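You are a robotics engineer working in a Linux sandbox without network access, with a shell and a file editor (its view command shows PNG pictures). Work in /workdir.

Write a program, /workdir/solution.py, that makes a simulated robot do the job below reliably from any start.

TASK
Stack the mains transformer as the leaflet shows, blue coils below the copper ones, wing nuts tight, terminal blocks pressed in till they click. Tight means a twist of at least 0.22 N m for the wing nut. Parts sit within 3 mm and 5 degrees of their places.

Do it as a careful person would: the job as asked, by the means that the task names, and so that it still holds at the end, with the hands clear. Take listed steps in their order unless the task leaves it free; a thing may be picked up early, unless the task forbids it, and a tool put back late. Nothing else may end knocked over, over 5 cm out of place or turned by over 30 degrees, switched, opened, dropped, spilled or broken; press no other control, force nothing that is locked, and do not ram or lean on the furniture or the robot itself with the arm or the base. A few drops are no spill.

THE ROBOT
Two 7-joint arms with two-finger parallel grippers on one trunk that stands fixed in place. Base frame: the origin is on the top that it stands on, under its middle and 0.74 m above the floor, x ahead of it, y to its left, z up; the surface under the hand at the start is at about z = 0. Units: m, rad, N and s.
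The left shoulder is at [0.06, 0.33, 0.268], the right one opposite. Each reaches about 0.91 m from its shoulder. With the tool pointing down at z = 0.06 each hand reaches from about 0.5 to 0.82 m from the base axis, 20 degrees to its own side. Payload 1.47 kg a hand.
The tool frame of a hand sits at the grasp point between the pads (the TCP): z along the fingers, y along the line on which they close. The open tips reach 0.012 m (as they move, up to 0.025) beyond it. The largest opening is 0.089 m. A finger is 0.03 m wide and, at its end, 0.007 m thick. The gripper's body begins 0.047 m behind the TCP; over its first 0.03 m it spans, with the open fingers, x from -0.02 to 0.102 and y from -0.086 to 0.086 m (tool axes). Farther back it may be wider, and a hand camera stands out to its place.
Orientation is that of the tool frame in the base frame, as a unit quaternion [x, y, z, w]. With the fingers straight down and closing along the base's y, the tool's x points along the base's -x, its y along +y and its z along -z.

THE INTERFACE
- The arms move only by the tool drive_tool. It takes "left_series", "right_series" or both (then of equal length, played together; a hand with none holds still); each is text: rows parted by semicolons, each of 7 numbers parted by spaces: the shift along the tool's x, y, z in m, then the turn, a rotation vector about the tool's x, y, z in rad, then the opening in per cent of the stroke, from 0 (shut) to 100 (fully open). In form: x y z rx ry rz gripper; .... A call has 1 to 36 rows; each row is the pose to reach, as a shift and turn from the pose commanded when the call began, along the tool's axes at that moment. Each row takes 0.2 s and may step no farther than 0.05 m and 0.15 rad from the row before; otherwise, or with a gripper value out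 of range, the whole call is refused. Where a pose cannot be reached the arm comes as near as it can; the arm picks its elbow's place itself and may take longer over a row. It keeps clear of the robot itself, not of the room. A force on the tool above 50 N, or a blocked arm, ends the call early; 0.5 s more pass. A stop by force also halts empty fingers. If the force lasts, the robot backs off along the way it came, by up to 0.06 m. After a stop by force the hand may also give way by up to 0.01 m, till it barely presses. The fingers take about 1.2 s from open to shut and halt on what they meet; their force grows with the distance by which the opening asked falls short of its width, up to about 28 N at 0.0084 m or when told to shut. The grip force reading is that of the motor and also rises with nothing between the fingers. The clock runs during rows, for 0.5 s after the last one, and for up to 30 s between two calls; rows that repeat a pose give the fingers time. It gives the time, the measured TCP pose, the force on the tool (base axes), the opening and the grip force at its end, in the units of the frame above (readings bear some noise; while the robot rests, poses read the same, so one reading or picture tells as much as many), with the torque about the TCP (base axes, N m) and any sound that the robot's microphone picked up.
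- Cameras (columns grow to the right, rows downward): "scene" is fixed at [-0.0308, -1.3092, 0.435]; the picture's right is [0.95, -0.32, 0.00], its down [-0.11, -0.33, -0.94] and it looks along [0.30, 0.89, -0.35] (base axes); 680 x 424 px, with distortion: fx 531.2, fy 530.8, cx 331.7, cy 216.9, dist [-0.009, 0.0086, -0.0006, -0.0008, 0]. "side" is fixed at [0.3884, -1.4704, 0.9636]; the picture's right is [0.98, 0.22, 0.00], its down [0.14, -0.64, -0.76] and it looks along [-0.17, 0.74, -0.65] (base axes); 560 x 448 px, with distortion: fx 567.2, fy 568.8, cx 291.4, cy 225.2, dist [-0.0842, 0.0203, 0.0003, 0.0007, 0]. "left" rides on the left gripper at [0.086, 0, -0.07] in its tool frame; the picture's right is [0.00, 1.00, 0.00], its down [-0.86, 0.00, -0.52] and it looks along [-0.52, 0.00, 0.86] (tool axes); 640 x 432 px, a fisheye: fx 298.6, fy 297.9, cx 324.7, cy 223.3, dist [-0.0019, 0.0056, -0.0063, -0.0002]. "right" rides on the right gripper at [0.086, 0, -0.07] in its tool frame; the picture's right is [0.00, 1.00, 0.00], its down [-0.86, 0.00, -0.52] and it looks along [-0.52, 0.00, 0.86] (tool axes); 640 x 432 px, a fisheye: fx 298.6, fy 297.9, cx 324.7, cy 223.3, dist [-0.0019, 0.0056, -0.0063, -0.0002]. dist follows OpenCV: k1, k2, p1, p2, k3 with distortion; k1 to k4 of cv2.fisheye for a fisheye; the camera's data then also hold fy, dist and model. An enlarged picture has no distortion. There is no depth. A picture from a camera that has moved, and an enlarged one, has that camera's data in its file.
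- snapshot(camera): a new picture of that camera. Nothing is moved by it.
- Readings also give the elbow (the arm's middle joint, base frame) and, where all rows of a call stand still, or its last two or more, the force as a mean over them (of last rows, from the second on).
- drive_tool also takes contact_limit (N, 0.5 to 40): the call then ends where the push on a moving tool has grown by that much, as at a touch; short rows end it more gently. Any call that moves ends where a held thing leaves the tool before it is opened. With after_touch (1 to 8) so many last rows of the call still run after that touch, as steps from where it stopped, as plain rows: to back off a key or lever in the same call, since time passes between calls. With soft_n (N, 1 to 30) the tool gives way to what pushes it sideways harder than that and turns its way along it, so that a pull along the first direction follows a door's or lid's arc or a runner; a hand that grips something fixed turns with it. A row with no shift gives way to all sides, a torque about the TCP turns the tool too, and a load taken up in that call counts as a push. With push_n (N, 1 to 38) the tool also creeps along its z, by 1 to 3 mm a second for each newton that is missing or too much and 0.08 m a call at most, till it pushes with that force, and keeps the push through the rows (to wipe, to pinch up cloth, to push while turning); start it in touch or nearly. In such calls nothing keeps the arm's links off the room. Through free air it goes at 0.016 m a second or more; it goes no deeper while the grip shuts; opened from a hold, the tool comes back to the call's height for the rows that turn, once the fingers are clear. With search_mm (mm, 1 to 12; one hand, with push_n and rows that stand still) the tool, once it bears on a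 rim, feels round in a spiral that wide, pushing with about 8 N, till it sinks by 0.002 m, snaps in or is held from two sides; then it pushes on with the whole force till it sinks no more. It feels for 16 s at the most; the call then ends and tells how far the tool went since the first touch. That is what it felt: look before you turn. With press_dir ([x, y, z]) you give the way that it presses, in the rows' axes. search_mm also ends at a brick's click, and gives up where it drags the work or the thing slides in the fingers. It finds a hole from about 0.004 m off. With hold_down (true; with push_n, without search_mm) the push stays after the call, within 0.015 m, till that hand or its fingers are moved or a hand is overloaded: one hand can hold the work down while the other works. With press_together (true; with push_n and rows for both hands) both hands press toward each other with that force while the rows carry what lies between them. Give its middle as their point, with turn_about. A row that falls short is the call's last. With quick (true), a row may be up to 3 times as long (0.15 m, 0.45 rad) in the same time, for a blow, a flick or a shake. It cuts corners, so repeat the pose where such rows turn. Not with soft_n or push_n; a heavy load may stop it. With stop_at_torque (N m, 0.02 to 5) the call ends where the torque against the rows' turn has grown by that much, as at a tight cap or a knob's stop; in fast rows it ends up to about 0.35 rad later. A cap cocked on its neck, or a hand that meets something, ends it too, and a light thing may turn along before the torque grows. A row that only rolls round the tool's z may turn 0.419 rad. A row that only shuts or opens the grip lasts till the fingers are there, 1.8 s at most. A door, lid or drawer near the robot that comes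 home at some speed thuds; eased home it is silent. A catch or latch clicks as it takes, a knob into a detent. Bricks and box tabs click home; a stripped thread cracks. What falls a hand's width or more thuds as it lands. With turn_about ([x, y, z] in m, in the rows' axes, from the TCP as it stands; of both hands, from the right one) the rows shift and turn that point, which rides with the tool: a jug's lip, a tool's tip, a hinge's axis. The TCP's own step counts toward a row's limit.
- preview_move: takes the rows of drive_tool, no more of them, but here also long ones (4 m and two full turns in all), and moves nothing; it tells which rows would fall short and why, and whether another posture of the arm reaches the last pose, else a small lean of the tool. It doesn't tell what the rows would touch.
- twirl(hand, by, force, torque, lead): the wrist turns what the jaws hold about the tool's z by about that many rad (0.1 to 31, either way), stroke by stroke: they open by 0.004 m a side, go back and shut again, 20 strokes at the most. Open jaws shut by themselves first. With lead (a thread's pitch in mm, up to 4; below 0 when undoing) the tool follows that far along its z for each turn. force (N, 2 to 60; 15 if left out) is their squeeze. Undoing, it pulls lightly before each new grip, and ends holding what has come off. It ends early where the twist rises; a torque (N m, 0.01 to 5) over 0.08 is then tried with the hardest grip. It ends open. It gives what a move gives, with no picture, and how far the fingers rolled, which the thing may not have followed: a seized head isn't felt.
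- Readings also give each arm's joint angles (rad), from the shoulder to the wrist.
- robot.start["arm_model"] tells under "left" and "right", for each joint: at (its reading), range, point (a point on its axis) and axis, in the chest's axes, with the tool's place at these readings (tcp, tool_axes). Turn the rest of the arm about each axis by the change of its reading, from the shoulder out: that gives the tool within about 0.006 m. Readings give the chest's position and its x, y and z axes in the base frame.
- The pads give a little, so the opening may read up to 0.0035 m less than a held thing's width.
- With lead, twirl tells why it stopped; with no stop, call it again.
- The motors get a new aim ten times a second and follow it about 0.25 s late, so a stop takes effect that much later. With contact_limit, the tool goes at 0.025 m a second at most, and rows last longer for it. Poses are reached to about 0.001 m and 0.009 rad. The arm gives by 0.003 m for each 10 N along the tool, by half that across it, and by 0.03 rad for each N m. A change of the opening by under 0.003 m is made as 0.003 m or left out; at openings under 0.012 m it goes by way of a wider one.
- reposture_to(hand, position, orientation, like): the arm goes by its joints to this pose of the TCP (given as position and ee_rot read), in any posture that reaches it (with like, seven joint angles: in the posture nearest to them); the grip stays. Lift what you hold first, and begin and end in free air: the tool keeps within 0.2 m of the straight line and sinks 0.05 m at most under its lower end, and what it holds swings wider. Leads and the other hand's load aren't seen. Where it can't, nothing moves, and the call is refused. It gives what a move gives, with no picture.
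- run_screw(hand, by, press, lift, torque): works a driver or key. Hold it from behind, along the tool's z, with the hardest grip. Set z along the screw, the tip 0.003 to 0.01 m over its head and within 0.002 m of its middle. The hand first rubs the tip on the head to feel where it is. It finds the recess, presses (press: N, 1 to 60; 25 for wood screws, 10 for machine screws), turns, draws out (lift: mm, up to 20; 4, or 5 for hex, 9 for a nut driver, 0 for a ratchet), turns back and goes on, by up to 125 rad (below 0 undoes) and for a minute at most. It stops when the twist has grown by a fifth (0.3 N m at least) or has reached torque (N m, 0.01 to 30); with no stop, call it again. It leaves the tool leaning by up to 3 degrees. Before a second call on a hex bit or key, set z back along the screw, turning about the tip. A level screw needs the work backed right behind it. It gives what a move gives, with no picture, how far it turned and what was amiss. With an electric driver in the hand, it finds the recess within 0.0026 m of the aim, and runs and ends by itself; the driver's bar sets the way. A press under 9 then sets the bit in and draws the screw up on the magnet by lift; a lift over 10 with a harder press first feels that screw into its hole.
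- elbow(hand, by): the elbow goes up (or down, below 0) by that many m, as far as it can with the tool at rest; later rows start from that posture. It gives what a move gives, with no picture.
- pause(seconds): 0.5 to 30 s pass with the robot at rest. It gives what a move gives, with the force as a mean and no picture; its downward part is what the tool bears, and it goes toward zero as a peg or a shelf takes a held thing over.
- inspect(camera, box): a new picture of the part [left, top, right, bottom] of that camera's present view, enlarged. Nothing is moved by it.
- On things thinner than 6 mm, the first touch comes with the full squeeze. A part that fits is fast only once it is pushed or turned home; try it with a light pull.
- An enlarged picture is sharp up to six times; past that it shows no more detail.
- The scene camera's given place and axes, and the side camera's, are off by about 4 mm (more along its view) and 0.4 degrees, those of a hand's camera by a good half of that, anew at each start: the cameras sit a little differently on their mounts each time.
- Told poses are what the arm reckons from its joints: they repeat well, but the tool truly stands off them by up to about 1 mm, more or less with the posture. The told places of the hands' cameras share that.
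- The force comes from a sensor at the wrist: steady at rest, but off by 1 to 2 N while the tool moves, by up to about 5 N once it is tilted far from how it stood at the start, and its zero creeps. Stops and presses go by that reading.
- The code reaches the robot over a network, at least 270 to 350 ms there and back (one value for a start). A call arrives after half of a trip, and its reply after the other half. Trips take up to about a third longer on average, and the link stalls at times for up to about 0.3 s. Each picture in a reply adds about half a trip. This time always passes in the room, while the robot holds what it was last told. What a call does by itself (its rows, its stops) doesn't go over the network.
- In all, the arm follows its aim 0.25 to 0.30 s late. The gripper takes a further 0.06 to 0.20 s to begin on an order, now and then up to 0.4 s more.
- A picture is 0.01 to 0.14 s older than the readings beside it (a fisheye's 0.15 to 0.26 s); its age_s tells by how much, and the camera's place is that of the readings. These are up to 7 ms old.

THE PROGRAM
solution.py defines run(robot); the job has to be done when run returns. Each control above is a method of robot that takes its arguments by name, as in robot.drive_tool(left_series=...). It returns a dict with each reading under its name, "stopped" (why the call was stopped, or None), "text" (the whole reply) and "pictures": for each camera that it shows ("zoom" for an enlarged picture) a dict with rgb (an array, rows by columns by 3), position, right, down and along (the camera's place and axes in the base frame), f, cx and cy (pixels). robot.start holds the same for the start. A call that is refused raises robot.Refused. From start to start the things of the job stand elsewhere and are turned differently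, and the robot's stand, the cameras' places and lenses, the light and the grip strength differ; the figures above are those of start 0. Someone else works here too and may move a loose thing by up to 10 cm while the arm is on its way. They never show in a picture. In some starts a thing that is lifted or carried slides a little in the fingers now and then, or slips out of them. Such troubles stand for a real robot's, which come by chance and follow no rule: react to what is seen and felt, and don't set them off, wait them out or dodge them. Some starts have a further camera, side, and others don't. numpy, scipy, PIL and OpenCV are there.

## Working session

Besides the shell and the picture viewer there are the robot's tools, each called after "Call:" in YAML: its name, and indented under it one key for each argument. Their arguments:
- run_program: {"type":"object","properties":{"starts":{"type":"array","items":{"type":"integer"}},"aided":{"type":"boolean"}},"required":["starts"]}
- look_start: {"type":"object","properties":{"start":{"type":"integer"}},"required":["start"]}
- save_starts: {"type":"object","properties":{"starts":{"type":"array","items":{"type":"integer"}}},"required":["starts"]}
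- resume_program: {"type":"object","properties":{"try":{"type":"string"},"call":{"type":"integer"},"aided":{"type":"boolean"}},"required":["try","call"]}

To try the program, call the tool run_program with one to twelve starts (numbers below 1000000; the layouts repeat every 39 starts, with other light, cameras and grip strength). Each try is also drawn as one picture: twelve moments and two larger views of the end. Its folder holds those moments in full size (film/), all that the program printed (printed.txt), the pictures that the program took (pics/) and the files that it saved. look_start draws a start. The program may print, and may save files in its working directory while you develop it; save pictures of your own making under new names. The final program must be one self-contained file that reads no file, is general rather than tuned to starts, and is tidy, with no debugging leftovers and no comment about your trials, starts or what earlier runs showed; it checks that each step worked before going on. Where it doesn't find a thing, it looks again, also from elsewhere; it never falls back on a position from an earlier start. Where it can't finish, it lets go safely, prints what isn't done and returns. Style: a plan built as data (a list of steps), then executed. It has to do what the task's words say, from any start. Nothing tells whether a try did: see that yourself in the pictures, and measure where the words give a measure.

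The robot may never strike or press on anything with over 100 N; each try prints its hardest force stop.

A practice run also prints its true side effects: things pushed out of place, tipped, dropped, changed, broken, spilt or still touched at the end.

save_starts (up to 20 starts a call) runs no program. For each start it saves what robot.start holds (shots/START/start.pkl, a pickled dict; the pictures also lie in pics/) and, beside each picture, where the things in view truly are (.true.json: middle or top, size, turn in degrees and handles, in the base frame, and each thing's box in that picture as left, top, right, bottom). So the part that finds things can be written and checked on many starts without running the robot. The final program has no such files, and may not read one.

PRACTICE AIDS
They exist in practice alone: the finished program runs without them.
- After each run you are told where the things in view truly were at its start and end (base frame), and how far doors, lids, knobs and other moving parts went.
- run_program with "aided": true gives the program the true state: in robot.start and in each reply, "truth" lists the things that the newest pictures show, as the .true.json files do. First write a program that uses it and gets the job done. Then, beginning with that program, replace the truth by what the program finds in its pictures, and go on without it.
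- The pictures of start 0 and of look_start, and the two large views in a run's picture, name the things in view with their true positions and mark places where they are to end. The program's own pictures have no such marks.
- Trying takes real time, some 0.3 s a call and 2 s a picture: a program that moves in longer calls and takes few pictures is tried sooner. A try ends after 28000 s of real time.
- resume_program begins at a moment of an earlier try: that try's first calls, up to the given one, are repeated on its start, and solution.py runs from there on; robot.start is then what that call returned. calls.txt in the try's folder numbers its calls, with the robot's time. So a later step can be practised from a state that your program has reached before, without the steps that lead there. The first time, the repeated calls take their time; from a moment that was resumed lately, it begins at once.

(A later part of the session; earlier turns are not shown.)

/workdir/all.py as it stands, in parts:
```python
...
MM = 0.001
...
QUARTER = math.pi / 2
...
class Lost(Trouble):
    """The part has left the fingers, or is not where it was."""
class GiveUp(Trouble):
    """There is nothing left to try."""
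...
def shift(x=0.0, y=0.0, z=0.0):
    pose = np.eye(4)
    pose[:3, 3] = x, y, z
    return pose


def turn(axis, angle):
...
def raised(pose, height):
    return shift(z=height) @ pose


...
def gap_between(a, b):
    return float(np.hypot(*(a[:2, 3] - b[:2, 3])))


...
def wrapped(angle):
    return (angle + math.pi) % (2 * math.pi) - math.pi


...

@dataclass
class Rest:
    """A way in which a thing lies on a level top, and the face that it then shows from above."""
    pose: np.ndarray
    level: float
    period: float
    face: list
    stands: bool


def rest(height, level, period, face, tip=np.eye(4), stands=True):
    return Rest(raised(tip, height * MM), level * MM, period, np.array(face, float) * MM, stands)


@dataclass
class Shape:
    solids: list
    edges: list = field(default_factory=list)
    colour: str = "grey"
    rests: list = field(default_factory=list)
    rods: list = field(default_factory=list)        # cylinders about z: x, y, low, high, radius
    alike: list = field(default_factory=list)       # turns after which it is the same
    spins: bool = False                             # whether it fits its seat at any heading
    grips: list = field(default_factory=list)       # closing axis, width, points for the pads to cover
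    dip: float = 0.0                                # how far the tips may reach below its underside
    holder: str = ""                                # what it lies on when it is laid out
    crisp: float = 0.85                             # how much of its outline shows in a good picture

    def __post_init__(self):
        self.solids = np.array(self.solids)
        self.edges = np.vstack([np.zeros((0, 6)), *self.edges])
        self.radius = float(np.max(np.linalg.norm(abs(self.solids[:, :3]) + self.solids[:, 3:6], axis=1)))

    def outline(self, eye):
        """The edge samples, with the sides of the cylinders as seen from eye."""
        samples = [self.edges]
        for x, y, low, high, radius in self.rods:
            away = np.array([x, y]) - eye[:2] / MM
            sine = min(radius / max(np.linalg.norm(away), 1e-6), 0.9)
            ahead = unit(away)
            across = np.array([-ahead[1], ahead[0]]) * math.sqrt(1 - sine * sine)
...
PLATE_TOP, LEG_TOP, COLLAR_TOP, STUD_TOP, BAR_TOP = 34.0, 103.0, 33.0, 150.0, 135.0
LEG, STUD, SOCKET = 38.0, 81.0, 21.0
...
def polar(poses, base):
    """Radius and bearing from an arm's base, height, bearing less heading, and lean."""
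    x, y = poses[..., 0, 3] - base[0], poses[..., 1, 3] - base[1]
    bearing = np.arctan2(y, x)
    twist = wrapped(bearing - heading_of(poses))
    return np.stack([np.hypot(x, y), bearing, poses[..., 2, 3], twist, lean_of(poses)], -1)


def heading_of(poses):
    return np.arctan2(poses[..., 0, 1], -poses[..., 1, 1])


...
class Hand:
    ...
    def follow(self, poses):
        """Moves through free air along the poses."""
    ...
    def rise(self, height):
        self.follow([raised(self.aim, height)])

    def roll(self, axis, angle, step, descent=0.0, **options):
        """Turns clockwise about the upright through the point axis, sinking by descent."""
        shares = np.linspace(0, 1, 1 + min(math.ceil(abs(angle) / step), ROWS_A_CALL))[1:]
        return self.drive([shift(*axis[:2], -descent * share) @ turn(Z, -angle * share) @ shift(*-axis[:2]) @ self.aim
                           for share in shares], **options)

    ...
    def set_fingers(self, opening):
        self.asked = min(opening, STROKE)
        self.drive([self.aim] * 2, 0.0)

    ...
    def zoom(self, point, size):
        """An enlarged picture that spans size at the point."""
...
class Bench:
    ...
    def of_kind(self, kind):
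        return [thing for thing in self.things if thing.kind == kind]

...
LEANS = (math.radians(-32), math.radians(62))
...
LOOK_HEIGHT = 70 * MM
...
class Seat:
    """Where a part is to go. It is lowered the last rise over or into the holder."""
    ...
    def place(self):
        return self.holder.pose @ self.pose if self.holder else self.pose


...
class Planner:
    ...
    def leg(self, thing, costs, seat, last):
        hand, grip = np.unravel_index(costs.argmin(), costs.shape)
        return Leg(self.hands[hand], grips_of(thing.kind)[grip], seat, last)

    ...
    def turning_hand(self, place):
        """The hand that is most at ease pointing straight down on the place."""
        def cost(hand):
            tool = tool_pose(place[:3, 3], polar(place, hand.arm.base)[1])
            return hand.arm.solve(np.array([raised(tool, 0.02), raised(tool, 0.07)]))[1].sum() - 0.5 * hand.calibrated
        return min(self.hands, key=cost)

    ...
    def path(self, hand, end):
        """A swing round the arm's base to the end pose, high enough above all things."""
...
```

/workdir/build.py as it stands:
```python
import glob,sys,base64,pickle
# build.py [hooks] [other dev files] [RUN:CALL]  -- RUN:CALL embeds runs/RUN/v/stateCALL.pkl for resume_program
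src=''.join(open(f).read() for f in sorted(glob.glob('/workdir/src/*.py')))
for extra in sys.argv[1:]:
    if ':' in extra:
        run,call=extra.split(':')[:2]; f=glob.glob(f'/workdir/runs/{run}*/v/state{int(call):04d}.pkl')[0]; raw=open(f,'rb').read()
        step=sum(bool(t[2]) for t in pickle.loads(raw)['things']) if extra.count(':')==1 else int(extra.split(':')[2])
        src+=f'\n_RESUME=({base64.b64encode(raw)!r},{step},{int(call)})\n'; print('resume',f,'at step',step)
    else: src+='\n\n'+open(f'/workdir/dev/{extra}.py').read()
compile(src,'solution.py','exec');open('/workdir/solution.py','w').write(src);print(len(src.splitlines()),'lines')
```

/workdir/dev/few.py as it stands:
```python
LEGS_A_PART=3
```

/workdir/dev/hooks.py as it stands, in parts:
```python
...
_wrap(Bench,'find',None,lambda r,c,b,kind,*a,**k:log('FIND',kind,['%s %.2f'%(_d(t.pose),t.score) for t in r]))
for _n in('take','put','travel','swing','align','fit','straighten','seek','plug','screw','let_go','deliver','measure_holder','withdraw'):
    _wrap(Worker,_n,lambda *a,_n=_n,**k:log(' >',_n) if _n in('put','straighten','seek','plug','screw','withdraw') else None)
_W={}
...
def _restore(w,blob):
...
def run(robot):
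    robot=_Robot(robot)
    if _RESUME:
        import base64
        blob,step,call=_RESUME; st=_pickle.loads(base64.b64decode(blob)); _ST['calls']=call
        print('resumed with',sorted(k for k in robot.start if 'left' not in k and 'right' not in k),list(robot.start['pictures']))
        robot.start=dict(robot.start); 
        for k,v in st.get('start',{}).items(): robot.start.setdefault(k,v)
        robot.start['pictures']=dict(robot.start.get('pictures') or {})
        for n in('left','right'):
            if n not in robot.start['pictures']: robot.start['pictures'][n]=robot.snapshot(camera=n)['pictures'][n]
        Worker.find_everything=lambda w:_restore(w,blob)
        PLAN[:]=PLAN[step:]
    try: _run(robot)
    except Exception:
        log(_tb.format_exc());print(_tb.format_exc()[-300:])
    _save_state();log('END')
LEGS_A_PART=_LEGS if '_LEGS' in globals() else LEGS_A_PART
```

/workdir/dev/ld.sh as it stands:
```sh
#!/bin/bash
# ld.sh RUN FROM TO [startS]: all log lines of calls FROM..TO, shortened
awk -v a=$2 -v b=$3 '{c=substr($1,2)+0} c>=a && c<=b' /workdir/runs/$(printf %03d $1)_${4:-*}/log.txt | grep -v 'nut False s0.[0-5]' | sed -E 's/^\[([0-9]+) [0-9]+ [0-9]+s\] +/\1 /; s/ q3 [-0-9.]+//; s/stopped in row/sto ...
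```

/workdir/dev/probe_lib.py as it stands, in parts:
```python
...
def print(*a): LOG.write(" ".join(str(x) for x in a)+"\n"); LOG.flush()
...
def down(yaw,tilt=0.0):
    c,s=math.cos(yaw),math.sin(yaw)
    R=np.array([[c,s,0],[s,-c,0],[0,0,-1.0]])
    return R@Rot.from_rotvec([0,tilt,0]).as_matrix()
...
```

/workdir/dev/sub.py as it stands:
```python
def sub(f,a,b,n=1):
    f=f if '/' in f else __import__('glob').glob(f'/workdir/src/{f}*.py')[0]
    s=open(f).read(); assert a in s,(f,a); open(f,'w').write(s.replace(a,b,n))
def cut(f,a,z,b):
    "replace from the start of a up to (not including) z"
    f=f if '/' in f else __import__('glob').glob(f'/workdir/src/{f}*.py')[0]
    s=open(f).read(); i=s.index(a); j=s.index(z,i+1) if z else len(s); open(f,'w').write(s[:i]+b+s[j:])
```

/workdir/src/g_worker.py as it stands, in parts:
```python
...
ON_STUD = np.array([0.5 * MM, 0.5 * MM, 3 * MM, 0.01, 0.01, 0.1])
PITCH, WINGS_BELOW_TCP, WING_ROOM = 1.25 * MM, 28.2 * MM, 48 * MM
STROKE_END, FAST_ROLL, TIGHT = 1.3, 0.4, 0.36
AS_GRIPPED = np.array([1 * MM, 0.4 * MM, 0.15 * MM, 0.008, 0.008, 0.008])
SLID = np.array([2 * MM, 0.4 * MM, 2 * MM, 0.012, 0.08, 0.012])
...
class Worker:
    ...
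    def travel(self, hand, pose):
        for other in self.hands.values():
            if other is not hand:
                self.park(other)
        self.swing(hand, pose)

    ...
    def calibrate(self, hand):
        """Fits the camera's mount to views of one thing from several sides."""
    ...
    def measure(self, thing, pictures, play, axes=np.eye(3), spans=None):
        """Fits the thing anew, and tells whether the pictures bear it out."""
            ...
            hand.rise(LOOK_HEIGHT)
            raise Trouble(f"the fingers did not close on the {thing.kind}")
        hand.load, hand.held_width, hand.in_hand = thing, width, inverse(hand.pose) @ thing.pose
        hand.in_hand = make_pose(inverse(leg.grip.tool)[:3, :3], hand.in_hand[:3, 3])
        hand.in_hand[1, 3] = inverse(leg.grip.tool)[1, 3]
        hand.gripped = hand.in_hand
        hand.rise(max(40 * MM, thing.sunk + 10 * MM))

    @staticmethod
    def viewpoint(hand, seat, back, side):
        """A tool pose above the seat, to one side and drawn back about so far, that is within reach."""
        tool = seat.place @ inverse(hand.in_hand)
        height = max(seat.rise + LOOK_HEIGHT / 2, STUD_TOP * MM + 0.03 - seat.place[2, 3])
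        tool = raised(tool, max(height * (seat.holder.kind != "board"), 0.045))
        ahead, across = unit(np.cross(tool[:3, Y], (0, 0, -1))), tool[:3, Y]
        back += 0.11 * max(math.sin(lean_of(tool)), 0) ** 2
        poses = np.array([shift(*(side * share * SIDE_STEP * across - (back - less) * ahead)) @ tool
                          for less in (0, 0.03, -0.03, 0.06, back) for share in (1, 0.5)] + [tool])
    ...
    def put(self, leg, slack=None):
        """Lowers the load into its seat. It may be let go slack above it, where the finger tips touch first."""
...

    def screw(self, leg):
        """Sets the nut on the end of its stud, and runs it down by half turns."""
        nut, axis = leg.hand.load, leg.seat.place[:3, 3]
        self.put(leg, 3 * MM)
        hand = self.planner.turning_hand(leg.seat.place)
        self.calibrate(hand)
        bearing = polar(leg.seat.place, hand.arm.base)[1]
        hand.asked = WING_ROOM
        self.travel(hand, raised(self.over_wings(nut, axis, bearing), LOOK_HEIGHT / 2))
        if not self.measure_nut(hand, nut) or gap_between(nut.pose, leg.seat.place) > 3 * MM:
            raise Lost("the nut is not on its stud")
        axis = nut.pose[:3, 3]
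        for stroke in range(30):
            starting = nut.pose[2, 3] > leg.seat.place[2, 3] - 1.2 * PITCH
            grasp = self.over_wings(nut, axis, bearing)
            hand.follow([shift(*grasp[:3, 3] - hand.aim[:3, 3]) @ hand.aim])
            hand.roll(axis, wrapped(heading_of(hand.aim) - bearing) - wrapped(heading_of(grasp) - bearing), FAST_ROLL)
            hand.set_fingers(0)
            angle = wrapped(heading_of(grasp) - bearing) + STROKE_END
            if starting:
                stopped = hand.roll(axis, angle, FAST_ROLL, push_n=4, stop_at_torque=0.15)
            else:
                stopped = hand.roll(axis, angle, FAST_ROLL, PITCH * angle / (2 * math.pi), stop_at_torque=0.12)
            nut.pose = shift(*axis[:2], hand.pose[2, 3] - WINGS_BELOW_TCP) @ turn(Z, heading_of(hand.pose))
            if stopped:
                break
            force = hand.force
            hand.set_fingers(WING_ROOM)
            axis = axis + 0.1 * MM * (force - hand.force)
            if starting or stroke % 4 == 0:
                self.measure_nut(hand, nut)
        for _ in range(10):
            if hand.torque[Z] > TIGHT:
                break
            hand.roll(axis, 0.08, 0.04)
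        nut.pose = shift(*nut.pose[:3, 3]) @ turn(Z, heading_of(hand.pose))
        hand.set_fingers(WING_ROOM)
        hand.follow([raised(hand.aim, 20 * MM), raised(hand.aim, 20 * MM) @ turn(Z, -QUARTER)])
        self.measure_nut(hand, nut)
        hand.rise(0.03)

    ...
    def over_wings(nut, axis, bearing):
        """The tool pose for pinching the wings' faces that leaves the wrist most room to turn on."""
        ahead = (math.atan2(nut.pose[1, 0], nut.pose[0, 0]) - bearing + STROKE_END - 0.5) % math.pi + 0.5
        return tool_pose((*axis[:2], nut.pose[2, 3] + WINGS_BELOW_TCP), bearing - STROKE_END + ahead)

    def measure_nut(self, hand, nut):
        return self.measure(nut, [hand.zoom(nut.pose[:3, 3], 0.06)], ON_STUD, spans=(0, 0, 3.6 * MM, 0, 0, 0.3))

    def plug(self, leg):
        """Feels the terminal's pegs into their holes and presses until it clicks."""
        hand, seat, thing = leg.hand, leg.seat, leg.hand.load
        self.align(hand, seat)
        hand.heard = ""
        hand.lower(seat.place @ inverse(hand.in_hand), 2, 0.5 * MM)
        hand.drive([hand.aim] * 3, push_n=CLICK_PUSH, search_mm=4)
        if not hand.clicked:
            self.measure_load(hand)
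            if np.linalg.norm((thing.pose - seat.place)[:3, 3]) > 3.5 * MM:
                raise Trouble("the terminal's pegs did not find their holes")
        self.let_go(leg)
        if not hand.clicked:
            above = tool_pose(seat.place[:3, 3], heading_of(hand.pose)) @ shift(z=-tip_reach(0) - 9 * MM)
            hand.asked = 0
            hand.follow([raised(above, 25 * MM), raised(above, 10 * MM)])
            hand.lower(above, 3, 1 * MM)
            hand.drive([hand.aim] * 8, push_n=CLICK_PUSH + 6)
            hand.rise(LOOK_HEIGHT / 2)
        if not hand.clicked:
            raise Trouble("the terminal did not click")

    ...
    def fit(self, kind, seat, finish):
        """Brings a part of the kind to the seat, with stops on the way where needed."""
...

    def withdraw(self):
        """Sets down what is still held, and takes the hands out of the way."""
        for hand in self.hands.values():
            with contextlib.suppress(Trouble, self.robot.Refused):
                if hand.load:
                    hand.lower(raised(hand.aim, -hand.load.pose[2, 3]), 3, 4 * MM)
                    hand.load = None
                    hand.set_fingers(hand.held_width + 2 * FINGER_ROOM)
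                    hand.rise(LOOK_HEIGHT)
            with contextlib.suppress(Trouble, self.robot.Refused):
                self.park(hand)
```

```bash
cd /workdir && W=130 dev/ld.sh 32 671 900 | grep -E 'torque|measure|LOAD|LEG|>|push|TROUBLE|END|g2.* l-?[01]\)|heard' | cut -c1-140 | head -70; grep heard runs/032_start1/log.txt | sed -E 's/.*(op .*)/\1/' | cut -c1-330
```

```text
671 . l 8 {'stop_at_torque': 0.12} (305.7 -201.2 179.1 h-140 l-0) op 3.5 g22 F [0.3, -0.5, 0.4] Tz -0.01 q7 -1.2  
676 . l 8 {'stop_at_torque': 0.12} (305.7 -200.9 178.7 h-140 l-0) op 3.5 g22 F [-0.8, -0.6, 0.5] Tz -0.02 q7 -1.2  
681 . l 8 {'stop_at_torque': 0.12} (306.5 -200.6 178.2 h-140 l-1) op 3.5 g22 F [-1.2, 2.9, 1.1] Tz 0.01 q7 -1.2  
686 . l 8 {'stop_at_torque': 0.12} (305.3 -201.5 178.0 h-11 l-0) op 3.5 g21 F [0.1, -0.1, 0.4] Tz -0.11 q7 0.9 stop 3 (left): the 
697 measure#15 nut True s0.90 (306.1 -200.8 149.1 y-46.7 t0.4) moved [ 0.76  0.26 -0.67] 0.4deg
698 LEG terminal (342.5 -428.0 17.7 y-92.4 t0.2) right w28 (342.5 -427.9 35.8 h-2 l0) -> (361.9 -180.7 161.3 h-70 l0) last 0.2s
704 measure#16 terminal True s1.23 (340.5 -428.1 17.7 y-92.5 t0.2) moved [-2.01 -0.05  0.  ] 0.1deg
715 measure#17 bar True s1.09 (382.2 -173.8 131.5 y-160.7 t0.0) moved [0.43 0.   0.53] 0.4deg
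716 measure#18 terminal True s1.20 (394.0 -137.5 188.7 y-160.2 t2.4) moved [-0.1   0.18  0.14] 2.3deg
716 LOAD terminal held [-0.18  0.04 -0.16] [ 0.08  0.15 -0.07]
719 measure#19 terminal True s1.17 (362.0 -180.8 156.4 y-160.7 t1.9) moved [-0.32  0.58  0.38] 2.0deg
719 LOAD terminal held [-0.53  0.12 -0.49] [ 0.08  0.17 -0.05]
720 measure#20 bar True s1.08 (382.2 -173.8 131.8 y-160.7 t0.1) moved [ 0.05 -0.04  0.76] 0.1deg
722 . r 3 {'push_n': 26, 'search_mm': 4} (362.3 -180.8 161.5 h-71 l-1) op 28.0 g24 F [0.9, 1.0, 0.9] Tz -0.03 q7 2.4 stop 3 (right
726 measure#21 terminal True s1.05 (362.1 -180.3 143.7 y-160.9 t0.1) moved [-0.32  0.41  0.01] 0.2deg
726 LEG terminal (268.8 -605.9 9.0 y-12.7 t0.0) right w28 (268.5 -607.3 25.8 h-103 l0) -> (440.7 -277.0 25.8 h-60 l-0) stop 3.5s
729 measure#22 terminal True s1.10 (267.5 -604.7 9.0 y-13.8 t0.0) moved [-1.36  1.14 -0.  ] 1.1deg
734 > put
737 measure#23 terminal True s1.09 (439.8 -275.2 42.6 y29.8 t1.1) moved [-0.31  0.26 -0.55] 1.0deg
737 LOAD terminal held [0.05 0.14 0.08] [-0.27  0.04  0.3 ]
740 measure#24 terminal True s1.08 (439.9 -276.0 14.1 y29.7 t0.4) moved [-0.12 -0.35 -0.5 ] 0.7deg
740 LOAD terminal held [0.35 0.28 0.37] [-0.23  0.05  0.29]
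745 measure#25 terminal True s1.00 (440.4 -275.9 9.0 y29.7 t0.0) moved [ 0.38 -0.12 -0.01] 0.3deg
745 LEG terminal (440.4 -275.9 9.0 y29.7 t0.0) right w28 (449.8 -292.4 27.2 h120 l60) -> (360.7 -428.7 36.8 h-2 l-30) stop 2.1s
748 measure#26 terminal True s0.95 (440.1 -276.0 9.0 y30.0 t0.0) moved [-0.24 -0.16  0.  ] 0.4deg
753 > put
759 measure#27 board True s1.10 (306.7 -427.1 -0.1 y-92.5 t0.2) moved [-0.89 -0.44 -0.11] 0.2deg
760 measure#28 terminal True s1.06 (315.6 -381.7 62.3 y-92.5 t0.4) moved [ 1.21  0.05 -0.24] 0.3deg
760 LOAD terminal held [ 0.41 -0.08  0.35] [-0.16 -0.09  0.13]
763 measure#29 terminal True s1.01 (342.8 -428.7 29.9 y-92.5 t1.4) moved [ 0.62  0.02 -0.22] 1.2deg
763 LOAD terminal held [ 0.23 -0.03  0.21] [-0.28  0.24  0.15]
764 measure#30 board True s1.09 (306.6 -427.1 -0.2 y-92.4 t0.2) moved [-0.06 -0.02 -0.17] 0.2deg
771 measure#31 terminal True s1.13 (340.6 -428.8 17.9 y-92.3 t0.1) moved [-0.92 -0.2   0.02] 0.2deg
771 LEG terminal (340.6 -428.8 17.9 y-92.3 t0.1) right w18 (340.6 -428.7 37.2 h88 l-0) -> (402.0 -166.8 163.1 h19 l0) last 0.2s
774 measure#32 terminal True s1.17 (341.7 -429.9 17.9 y-92.7 t0.1) moved [ 1.07 -1.13  0.  ] 0.4deg
785 measure#33 bar True s1.05 (382.1 -173.7 131.2 y-160.7 t0.0) moved [-0.15  0.05  0.22] 0.0deg
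786 measure#34 terminal True s1.23 (359.8 -134.2 189.6 y-160.7 t1.5) moved [0.58 0.05 0.19] 1.4deg
786 LOAD terminal held [0.22 0.15 0.17] [ 0.03 -0.21  0.  ]
789 measure#35 terminal True s1.16 (402.6 -166.9 155.3 y-160.8 t0.3) moved [0.39 0.21 0.44] 0.2deg
789 LOAD terminal held [ 0.04 -0.07  0.01] [-0.05 -0.1   0.06]
790 measure#36 bar True s1.05 (382.0 -173.7 131.2 y-160.7 t0.0) moved [-0.06 -0.01  0.24] 0.0deg
792 . r 3 {'push_n': 26, 'search_mm': 4} (400.6 -167.0 163.1 h19 l-0) op 18.0 g23 F [0.4, 0.3, 1.0] Tz 0.01 q7 0.4 stop 3 (right):
796 measure#37 terminal True s1.19 (401.2 -167.0 143.3 y-160.8 t0.0) moved [-0.58 -0.19  0.01] 0.1deg
796 > withdraw
798 END
op 28.0 g24 F [0.9, 1.0, 0.9] Tz -0.03 q3 2.0 q7 2.4 stopped in row 3 (right): it sank and bears again, or is held from two sides; the commanded pose is now the me {'the right tool went since the first touch': [-0.0006, -0.0002, -0.0012], 'heard': 'snap'}
op 18.0 g23 F [0.4, 0.3, 1.0] Tz 0.01 q3 2.2 q7 0.4 stopped in row 3 (right): it sank and bears again, or is held from two sides; the commanded pose is now the me {'the right tool went since the first touch': [-0.0007, -0.0006, -0.0051], 'heard': 'snap'}
```

View /workdir/runs/032_start1/film.png

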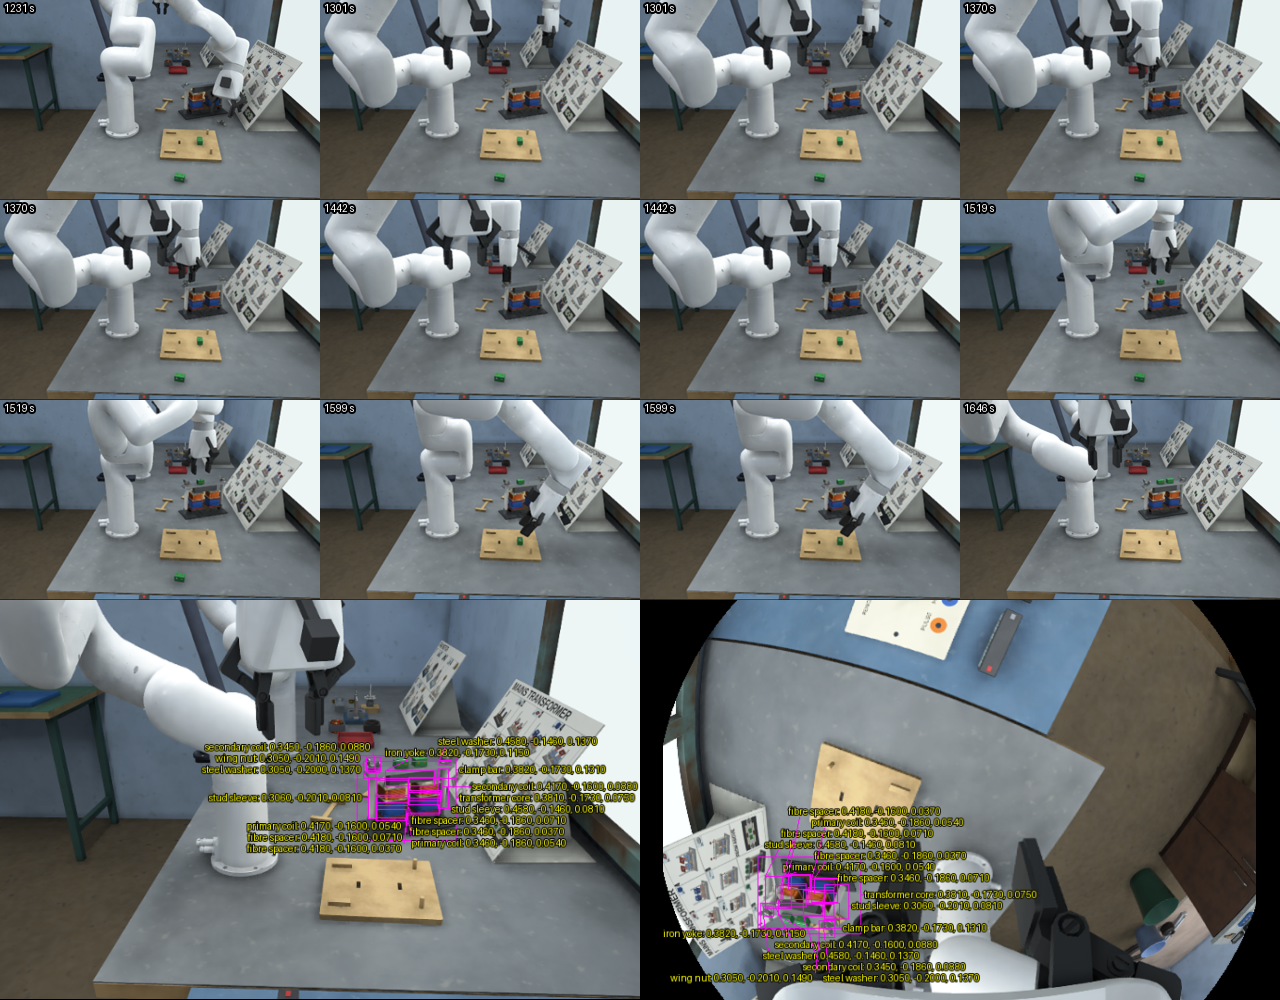

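```bash
cd /workdir && W=250 dev/ld.sh 32 684 697; W=250 dev/ld.sh 32 720 723;  W=250 dev/ld.sh 32 790 793
```

```text
684 . l 8  (305.5 -201.2 178.1 h40 l-1) op 48.0 g0 F [0.1, -0.4, 0.2] Tz -0.03 q7 1.7  
685 . l 2  (305.6 -201.4 178.1 h40 l-1) op 3.2 g22 F [1.3, -1.7, 0.3] Tz -0.05 q7 1.7  
686 . l 8 {'stop_at_torque': 0.12} (305.3 -201.5 178.0 h-11 l-0) op 3.5 g21 F [0.1, -0.1, 0.4] Tz -0.11 q7 0.9 stop 3 (left): the torque grew by the amount asked; the commanded pose is now the measured one 
687 . l 2  (305.3 -201.5 178.0 h-15 l-1) op 3.5 g22 F [0.2, 0.2, 0.4] Tz 0.09 q7 0.8  
688 . l 2  (305.3 -201.5 178.0 h-20 l-0) op 3.5 g22 F [0.5, -0.3, 0.4] Tz 0.14 q7 0.8  
689 . l 2  (305.3 -201.4 178.0 h-24 l-0) op 3.5 g22 F [-0.3, 0.4, 0.7] Tz 0.16 q7 0.7  
690 . l 2  (305.3 -201.4 178.0 h-29 l-0) op 3.5 g22 F [-0.3, 0.3, 0.7] Tz 0.16 q7 0.6  
691 . l 2  (305.3 -201.4 177.9 h-33 l-0) op 3.5 g21 F [0.2, -0.3, 0.1] Tz 0.18 q7 0.5  
692 . l 2  (305.3 -201.3 177.9 h-38 l-0) op 3.5 g22 F [0.1, -0.3, 0.4] Tz 0.28 q7 0.5  
693 . l 2  (305.3 -201.3 177.9 h-42 l-0) op 3.5 g22 F [-0.7, 0.1, 0.8] Tz 0.29 q7 0.4  
694 . l 2  (305.3 -201.3 177.9 h-47 l-0) op 3.5 g22 F [-0.3, 0.1, 0.7] Tz 0.42 q7 0.3  
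695 . l 2  (304.9 -201.3 177.9 h-48 l-1) op 47.5 g0 F [0.0, -0.2, 0.3] Tz -0.02 q7 0.3  
696 . l 14  (305.4 -201.4 198.2 h42 l0) op 47.5 g0 F [0.0, -0.1, 0.1] Tz -0.02 q7 1.8  
697 measure#15 nut True s0.90 (306.1 -200.8 149.1 y-46.7 t0.4) moved [ 0.76  0.26 -0.67] 0.4deg
720 measure#20 bar True s1.08 (382.2 -173.8 131.8 y-160.7 t0.1) moved [ 0.05 -0.04  0.76] 0.1deg
721 . r 25 {'cl': 2} (362.5 -181.0 165.8 h-71 l-0) op 28.0 g23 F [0.5, 0.8, 0.7] Tz 0.01 q7 2.4 stop 18 (right)
722 . r 3 {'push_n': 26, 'search_mm': 4} (362.3 -180.8 161.5 h-71 l-1) op 28.0 g24 F [0.9, 1.0, 0.9] Tz -0.03 q7 2.4 stop 3 (right): it sank and bears again, or is held from two sides; the commanded pose is now the me {'the right tool went since the 
723 . r 2  (362.2 -180.9 161.5 h-71 l-1) op 34.0 g0 F [0.4, 0.2, 0.5] Tz 0.0 q7 2.4  
790 measure#36 bar True s1.05 (382.0 -173.7 131.2 y-160.7 t0.0) moved [-0.06 -0.01  0.24] 0.0deg
791 . r 25 {'cl': 2} (401.0 -166.4 168.1 h19 l0) op 18.0 g24 F [0.6, -0.1, 0.6] Tz 0.0 q7 0.4 stop 16 (right)
792 . r 3 {'push_n': 26, 'search_mm': 4} (400.6 -167.0 163.1 h19 l-0) op 18.0 g23 F [0.4, 0.3, 1.0] Tz 0.01 q7 0.4 stop 3 (right): it sank and bears again, or is held from two sides; the commanded pose is now the me {'the right tool went since the fi
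793 . r 2  (400.6 -167.0 163.0 h19 l-0) op 24.0 g0 F [0.4, -0.1, 0.8] Tz 0.0 q7 0.4  
```

```bash
cd /workdir && python3 - <<'EOF'
import sys;sys.path.append('dev')
from sub import *
cut('g','    def screw(self, leg):','    @staticmethod\n    def over_wings','''    def screw(self, leg):
        """Sets the nut on the end of its stud, and runs it down."""
        nut = leg.hand.load
        self.put(leg, 3 * MM)
        self.tighten(nut, leg.seat)

    def tighten(self, nut, seat, snug=False):
        """Turns a nut by its wings, half a turn at a time, until it is down and bears the twist."""
        hand = self.planner.turning_hand(seat.place)
        self.calibrate(hand)
        bearing = polar(seat.place, hand.arm.base)[1]
        hand.asked = WING_ROOM
        self.travel(hand, raised(self.over_wings(nut, nut.pose[:3, 3], bearing), LOOK_HEIGHT / 2))
        self.measure_nut(hand, nut, seat)
        axis, tight = nut.pose[:3, 3], False
        for stroke in range(STROKES_A_NUT):
            starting = nut.pose[2, 3] > seat.place[2, 3] - 1.2 * PITCH
            grasp = self.over_wings(nut, axis, bearing)
            hand.follow([shift(*grasp[:3, 3] - hand.aim[:3, 3]) @ hand.aim])
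            hand.roll(axis, wrapped(heading_of(hand.aim) - bearing) - wrapped(heading_of(grasp) - bearing), FAST_ROLL)
            hand.set_fingers(0)
            angle, sunk = wrapped(heading_of(grasp) - bearing) + STROKE_END, 0.0
            if starting:
                snug = hand.roll(axis, angle, FAST_ROLL, push_n=4 + min(stroke // 3, 5), stop_at_torque=0.15)
            elif not snug:
                sunk = PITCH * angle / (2 * math.pi)
                snug = hand.roll(axis, angle, FAST_ROLL, sunk, stop_at_torque=0.12)
            if snug and nut.pose[2, 3] > NUT_DOWN + 2.5 * MM:
                hand.roll(axis, wrapped(heading_of(hand.aim) - bearing) - STROKE_END, FAST_ROLL / 2)
            elif snug:
                tight = self.twist(hand, axis)
            nut.pose = shift(*axis[:2], nut.pose[2, 3] - sunk * (not snug)) @ turn(Z, heading_of(hand.pose))
            force = hand.force
            hand.set_fingers(WING_ROOM)
            axis = axis + 0.1 * MM * (force - hand.force)
            if starting or snug or stroke % 3 == 0:
                self.measure_nut(hand, nut, seat)
            if tight:
                break
            snug = False
        hand.rise(LOOK_HEIGHT / 2)
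        if not tight:
            raise GiveUp("the nut does not come tight")

    @staticmethod
    def twist(hand, axis):
        """Turns on in small steps, and tells whether the twist has come up to TIGHT."""
        for _ in range(12):
            hand.roll(axis, 0.08, 0.04)
            if hand.torque[Z] > TIGHT:
                return True
        return False

''')
cut('g','    def measure_nut(self','    def plug(','''    def measure_nut(self, hand, nut, seat):
        """Fits the nut on its stud; as its wings may lie in any direction, that is searched if need be."""
        picture = hand.zoom(nut.pose[:3, 3], 0.06)
        if not any(self.measure(nut, [picture], ON_STUD, spans=spans) for spans in (
                (0, 0, 3.6 * MM, 0, 0, 0.3), (2.4 * MM, 2.4 * MM, 6 * MM, 0, 0, QUARTER))) or (
                gap_between(nut.pose, seat.place) > 4 * MM):
            hand.rise(LOOK_HEIGHT / 2)
            raise Lost("the nut is not on its stud")

''')
sub('g','STROKE_END, FAST_ROLL, TIGHT = 1.3, 0.4, 0.36','STROKE_END, FAST_ROLL, TIGHT = 1.3, 0.4, 0.36\nNUT_DOWN, STROKES_A_NUT = (BAR_TOP + 3 + 10.5) * MM, 36')
sub('g','''    def withdraw(self):''','''    def retighten(self):
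        """Tries the nuts again, since tightening one may ease the other."""
        for nut, seat in self.bench.fitted.items():
            if nut.kind == "nut":
                self.tighten(nut, seat, snug=True)

    def withdraw(self):''')
cut('h','@dataclass\nclass Step',None,'''@dataclass
class Fit:
    """Bring a part to its seat."""
    kind: str
    x: float            # the part's middle along its holder (mm)
    z: float            # and its height (mm)
    rise: float         # how far it is lowered over its leg or stud (mm)
    finish: callable = Worker.put
    holder: str = "core"
    leans: tuple = LEANS

    def __call__(self, worker):
        holder = worker.bench.of_kind(self.holder)[0]
        worker.fit(self.kind, Seat(shift(self.x * MM, 0, self.z * MM), holder, self.rise * MM, self.leans), self.finish)


def pair(kind, x, bottom, height, over):
    return [(kind, Fit(kind, side * x, bottom + height / 2, over - bottom)) for side in (1, -1)]


PLAN = [
    ("finding the parts", Worker.find_everything),
    *pair("spacer", LEG, PLATE_TOP, 6, LEG_TOP),
    *pair("blue coil", LEG, PLATE_TOP + 6, 28, LEG_TOP),
    *pair("spacer", LEG, PLATE_TOP + 34, 6, LEG_TOP),
    *pair("copper coil", LEG, PLATE_TOP + 40, 28, LEG_TOP),
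    ("yoke", Fit("yoke", 0, LEG_TOP + 12, 0)),
    *pair("sleeve", STUD, COLLAR_TOP, 94, STUD_TOP),
    ("bar", Fit("bar", 0, BAR_TOP - 4, STUD_TOP - BAR_TOP + 8)),
    *pair("washer", STUD, BAR_TOP, 3, STUD_TOP),
    *(("nut", Fit("nut", side * STUD, STUD_TOP + 6.3, 4.2, Worker.screw, leans=(LEANS[0], QUARTER)))
      for side in (1, -1)),
    ("tightening the nuts", Worker.retighten),
    *(("terminal", Fit("terminal", side * SOCKET, 4 + 8, 7, Worker.plug, "bar", (0, 0))) for side in (1, -1)),
]


def run(robot):
    worker, done = Worker(robot), 0
    try:
        for _, step in PLAN:
            step(worker)
            done += 1
    except (Trouble, robot.Refused) as trouble:
        print(f"Stopped: {trouble}. Not done: {', '.join(name for name, _ in PLAN[done:])}.")
    worker.withdraw()
''')
sub('dev/hooks.py','''        Worker.find_everything=lambda w:_restore(w,blob)
        PLAN[:]=PLAN[step:]''','''        PLAN[:]=[('restore',lambda w:_restore(w,blob))]+PLAN[1+step+(step>16):]''')
sub('dev/hooks.py',"LEGS_A_PART=_LEGS if '_LEGS' in globals() else LEGS_A_PART\n","")
sub('dev/hooks.py',"'plug','screw','withdraw') else None)","'plug','screw','withdraw','tighten') else None)")
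sub('dev/hooks.py',"'measure_holder','withdraw'):","'measure_holder','withdraw','tighten','measure_nut'):")
EOF
echo 'LEGS_A_PART=6' > dev/few.py; python3 build.py hooks few
```

```text
1897 lines
```

Call:
run_program:
  starts: [0,2,3,4]

```text
start 0: the program ran to its end; ended at 199 s after 93 calls; force stops 0; side effects: none; picture: runs/033_start0/film.png
truly, at the start (base frame, m): transformer core middle [0.422, -0.393, 0.075], turned 94.0 degrees; iron yoke middle [0.138, -0.065, 0.012], turned -20.0 degrees; clamp bar middle [0.186, -0.334, 0.016], turned -110.0 degrees; fibre spacer middle [0.337, -0.035, 0.02], turned -117.0 degrees; primary coil middle [0.51, 0.037, 0.014], turned 101.0 degrees; fibre spacer middle [0.299, -0.11, 0.02], turned -117.0 degrees; secondary coil middle [0.374, -0.798, 0.014], turned 50.0 degrees; stud sleeve middle [0.297, -0.556, 0.057], turned -99.0 degrees; steel washer middle [0.168, -0.535, 0.02], turned -99.0 degrees; fibre spacer middle [0.412, -0.073, 0.02], turned -117.0 degrees; primary coil middle [0.083, -0.224, 0.014], turned -27.0 degrees; fibre spacer middle [0.374, -0.148, 0.02], turned -117.0 degrees; secondary coil middle [0.167, -0.792, 0.014], turned -158.0 degrees; stud sleeve middle [0.277, -0.675, 0.057], turned -99.0 degrees; steel washer middle [0.149, -0.653, 0.02], turned -99.0 degrees; wing nut middle [0.281, -0.266, 0.008], turned -124.0 degrees
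truly, at the end (base frame, m): transformer core middle [0.422, -0.393, 0.075], turned 94.0 degrees; iron yoke middle [0.138, -0.065, 0.012], turned -20.0 degrees; clamp bar middle [0.186, -0.334, 0.016], turned -110.0 degrees; fibre spacer middle [0.337, -0.035, 0.02], turned -117.0 degrees; primary coil middle [0.51, 0.037, 0.014], turned 101.0 degrees; fibre spacer middle [0.299, -0.11, 0.02], turned -117.0 degrees; secondary coil middle [0.374, -0.798, 0.014], turned 50.0 degrees; stud sleeve middle [0.297, -0.556, 0.057], turned -99.0 degrees; steel washer middle [0.168, -0.535, 0.02], turned -99.0 degrees; fibre spacer middle [0.412, -0.073, 0.02], turned -117.0 degrees; primary coil middle [0.083, -0.224, 0.014], turned -27.0 degrees; fibre spacer middle [0.441, -0.593, 0.003], turned 90.0 degrees; secondary coil middle [0.167, -0.792, 0.014], turned -158.0 degrees; stud sleeve middle [0.277, -0.675, 0.057], turned -99.0 degrees; steel washer middle [0.149, -0.653, 0.02], turned -99.0 degrees; wing nut middle [0.281, -0.266, 0.008], turned -124.0 degrees
the spacer stops short of its seat; trying again
the spacer stops short of its seat; trying again
a new grip is needed; trying again
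Stopped: no hand can bring the spacer to its place. Not done: spacer, spacer, blue coil, blue coil, spacer, spacer, copper coil, copper coil, yoke, sleeve, sleeve, bar, washer, washer, nut, nut, tightening the nuts, terminal, terminal.

start 2: the program ran to its end; ended at 408 s after 202 calls; force stops 0; side effects: none; picture: runs/033_start2/film.png
truly, at the start (base frame, m): transformer core middle [0.335, -0.024, 0.075], turned -91.0 degrees; iron yoke middle [0.183, 0.233, 0.012], turned 104.0 degrees; clamp bar middle [0.225, -0.063, 0.016], turned -109.0 degrees; fibre spacer middle [0.271, 0.226, 0.02], turned -91.0 degrees; primary coil middle [0.312, 0.361, 0.014], turned 99.0 degrees; fibre spacer middle [0.269, 0.142, 0.02], turned -91.0 degrees; secondary coil middle [0.57, -0.291, 0.014], turned -158.0 degrees; stud sleeve middle [0.39, -0.249, 0.057], turned -84.0 degrees; steel washer middle [0.261, -0.262, 0.02], turned -84.0 degrees; fibre spacer middle [0.355, 0.224, 0.02], turned -91.0 degrees; primary coil middle [0.45, 0.305, 0.014], turned 104.0 degrees; fibre spacer middle [0.353, 0.14, 0.02], turned -91.0 degrees; secondary coil middle [0.315, -0.472, 0.014], turned -47.0 degrees; stud sleeve middle [0.402, -0.369, 0.057], turned -84.0 degrees; steel washer middle [0.273, -0.382, 0.02], turned -84.0 degrees; wing nut middle [0.198, -0.213, 0.008], turned -20.0 degrees
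truly, at the end (base frame, m): transformer core middle [0.335, -0.024, 0.075], turned -91.0 degrees; iron yoke middle [0.183, 0.233, 0.012], turned 104.0 degrees; clamp bar middle [0.225, -0.063, 0.016], turned -109.0 degrees; fibre spacer middle [0.271, 0.226, 0.02], turned -91.0 degrees; primary coil middle [0.312, 0.361, 0.014], turned 99.0 degrees; fibre spacer middle [0.442, -0.067, 0.003], turned 180.0 degrees; secondary coil middle [0.57, -0.291, 0.014], turned -158.0 degrees; stud sleeve middle [0.39, -0.249, 0.057], turned -84.0 degrees; steel washer middle [0.261, -0.262, 0.02], turned -84.0 degrees; fibre spacer middle [0.355, 0.224, 0.02], turned -91.0 degrees; primary coil middle [0.45, 0.305, 0.014], turned 104.0 degrees; fibre spacer middle [0.335, 0.014, 0.037], turned -91.0 degrees; secondary coil middle [0.315, -0.472, 0.014], turned -47.0 degrees; stud sleeve middle [0.402, -0.369, 0.057], turned -84.0 degrees; steel washer middle [0.273, -0.382, 0.02], turned -84.0 degrees; wing nut middle [0.198, -0.213, 0.008], turned -20.0 degrees
the spacer is not where it was; looking for it
the spacer stops short of its seat; trying again
the spacer stops short of its seat; trying again
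a new grip is needed; trying again
Stopped: no hand can bring the spacer to its place. Not done: spacer, blue coil, blue coil, spacer, spacer, copper coil, copper coil, yoke, sleeve, sleeve, bar, washer, washer, nut, nut, tightening the nuts, terminal, terminal.

start 3: the program ran to its end; ended at 210 s after 94 calls; force stops 0; side effects: none; picture: runs/033_start3/film.png
truly, at the start (base frame, m): transformer core middle [0.333, -0.433, 0.075], turned 98.0 degrees; iron yoke middle [0.439, -0.544, 0.012], turned 86.0 degrees; clamp bar middle [0.209, -0.429, 0.016], turned -92.0 degrees; fibre spacer middle [0.204, -0.153, 0.02], turned -113.0 degrees; primary coil middle [0.305, -0.057, 0.014], turned 101.0 degrees; fibre spacer middle [0.171, -0.23, 0.02], turned -113.0 degrees; secondary coil middle [0.033, -0.74, 0.014], turned -154.0 degrees; stud sleeve middle [0.387, -0.651, 0.057], turned -86.0 degrees; steel washer middle [0.258, -0.659, 0.02], turned -86.0 degrees; fibre spacer middle [0.281, -0.186, 0.02], turned -113.0 degrees; primary coil middle [0.187, -0.041, 0.014], turned 84.0 degrees; fibre spacer middle [0.248, -0.264, 0.02], turned -113.0 degrees; secondary coil middle [0.087, -0.652, 0.014], turned -143.0 degrees; stud sleeve middle [0.395, -0.771, 0.057], turned -86.0 degrees; steel washer middle [0.265, -0.779, 0.02], turned -86.0 degrees; wing nut middle [0.241, -0.902, 0.008], turned 30.0 degrees
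truly, at the end (base frame, m): transformer core middle [0.333, -0.433, 0.075], turned 98.0 degrees; iron yoke middle [0.439, -0.544, 0.012], turned 86.0 degrees; clamp bar middle [0.209, -0.429, 0.016], turned -92.0 degrees; fibre spacer middle [0.204, -0.153, 0.02], turned -113.0 degrees; primary coil middle [0.305, -0.057, 0.014], turned 101.0 degrees; fibre spacer middle [0.171, -0.23, 0.02], turned -113.0 degrees; secondary coil middle [0.033, -0.74, 0.014], turned -154.0 degrees; stud sleeve middle [0.387, -0.651, 0.057], turned -86.0 degrees; steel washer middle [0.258, -0.659, 0.02], turned -86.0 degrees; fibre spacer middle [0.281, -0.186, 0.02], turned -113.0 degrees; primary coil middle [0.187, -0.041, 0.014], turned 84.0 degrees; fibre spacer middle [0.421, -0.25, 0.003], turned -120.0 degrees; secondary coil middle [0.087, -0.652, 0.014], turned -143.0 degrees; stud sleeve middle [0.395, -0.771, 0.057], turned -86.0 degrees; steel washer middle [0.265, -0.779, 0.02], turned -86.0 degrees; wing nut middle [0.241, -0.902, 0.008], turned 30.0 degrees
the spacer stops short of its seat; trying again
the spacer stops short of its seat; trying again
a new grip is needed; trying again
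Stopped: no hand can bring the spacer to its place. Not done: spacer, spacer, blue coil, blue coil, spacer, spacer, copper coil, copper coil, yoke, sleeve, sleeve, bar, washer, washer, nut, nut, tightening the nuts, terminal, terminal.

start 4: the program ran to its end; ended at 208 s after 140 calls; force stops 0; side effects: none; picture: runs/033_start4/film.png
truly, at the start (base frame, m): transformer core middle [0.328, -0.074, 0.075], turned -80.0 degrees; iron yoke middle [0.419, -0.131, 0.012], turned 85.0 degrees; clamp bar middle [0.195, -0.048, 0.016], turned -94.0 degrees; fibre spacer middle [0.332, 0.166, 0.02], turned -88.0 degrees; primary coil middle [0.117, 0.164, 0.014], turned 4.0 degrees; fibre spacer middle [0.336, 0.082, 0.02], turned -88.0 degrees; secondary coil middle [0.112, -0.415, 0.014], turned -77.0 degrees; stud sleeve middle [0.403, -0.269, 0.057], turned -91.0 degrees; steel washer middle [0.274, -0.266, 0.02], turned -91.0 degrees; fibre spacer middle [0.416, 0.17, 0.02], turned -88.0 degrees; primary coil middle [0.482, 0.296, 0.014], turned -38.0 degrees; fibre spacer middle [0.42, 0.086, 0.02], turned -88.0 degrees; secondary coil middle [0.079, -0.228, 0.014], turned -83.0 degrees; stud sleeve middle [0.401, -0.389, 0.057], turned -91.0 degrees; steel washer middle [0.271, -0.386, 0.02], turned -91.0 degrees; wing nut middle [0.142, -0.177, 0.008], turned -85.0 degrees
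truly, at the end (base frame, m): transformer core middle [0.328, -0.074, 0.075], turned -80.0 degrees; iron yoke middle [0.419, -0.131, 0.012], turned 85.0 degrees; clamp bar middle [0.195, -0.048, 0.016], turned -94.0 degrees; fibre spacer middle [0.332, 0.166, 0.02], turned -88.0 degrees; primary coil middle [0.117, 0.164, 0.014], turned 4.0 degrees; fibre spacer middle [0.321, -0.036, 0.037], turned -170.0 degrees; secondary coil middle [0.112, -0.415, 0.014], turned -77.0 degrees; stud sleeve middle [0.403, -0.269, 0.057], turned -91.0 degrees; steel washer middle [0.274, -0.266, 0.02], turned -91.0 degrees; fibre spacer middle [0.416, 0.17, 0.02], turned -88.0 degrees; primary coil middle [0.482, 0.296, 0.014], turned -38.0 degrees; fibre spacer middle [0.42, 0.086, 0.02], turned -88.0 degrees; secondary coil middle [0.079, -0.228, 0.014], turned -83.0 degrees; stud sleeve middle [0.401, -0.389, 0.057], turned -91.0 degrees; steel washer middle [0.271, -0.386, 0.02], turned -91.0 degrees; wing nut middle [0.142, -0.177, 0.008], turned -85.0 degrees
the left arm fell short; trying again
the left arm fell short; trying again
the left arm fell short; trying again
the left arm fell short; trying again
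the left arm fell short; trying again
the left arm fell short; trying again
Stopped: the spacer did not get to its place. Not done: spacer, blue coil, blue coil, spacer, spacer, copper coil, copper coil, yoke, sleeve, sleeve, bar, washer, washer, nut, nut, tightening the nuts, terminal, terminal.
```

```bash
cd /workdir; ls runs | tail -5; for d in runs/033*; do echo $d; tail -1 $d/log.txt; done
```

```text
032_start1
033_start0
033_start2
033_start3
033_start4
runs/033_start0
[93 199 179s] END
runs/033_start2
[202 407 283s] END
runs/033_start3
[94 210 186s] END
runs/033_start4
[140 207 218s] END
```

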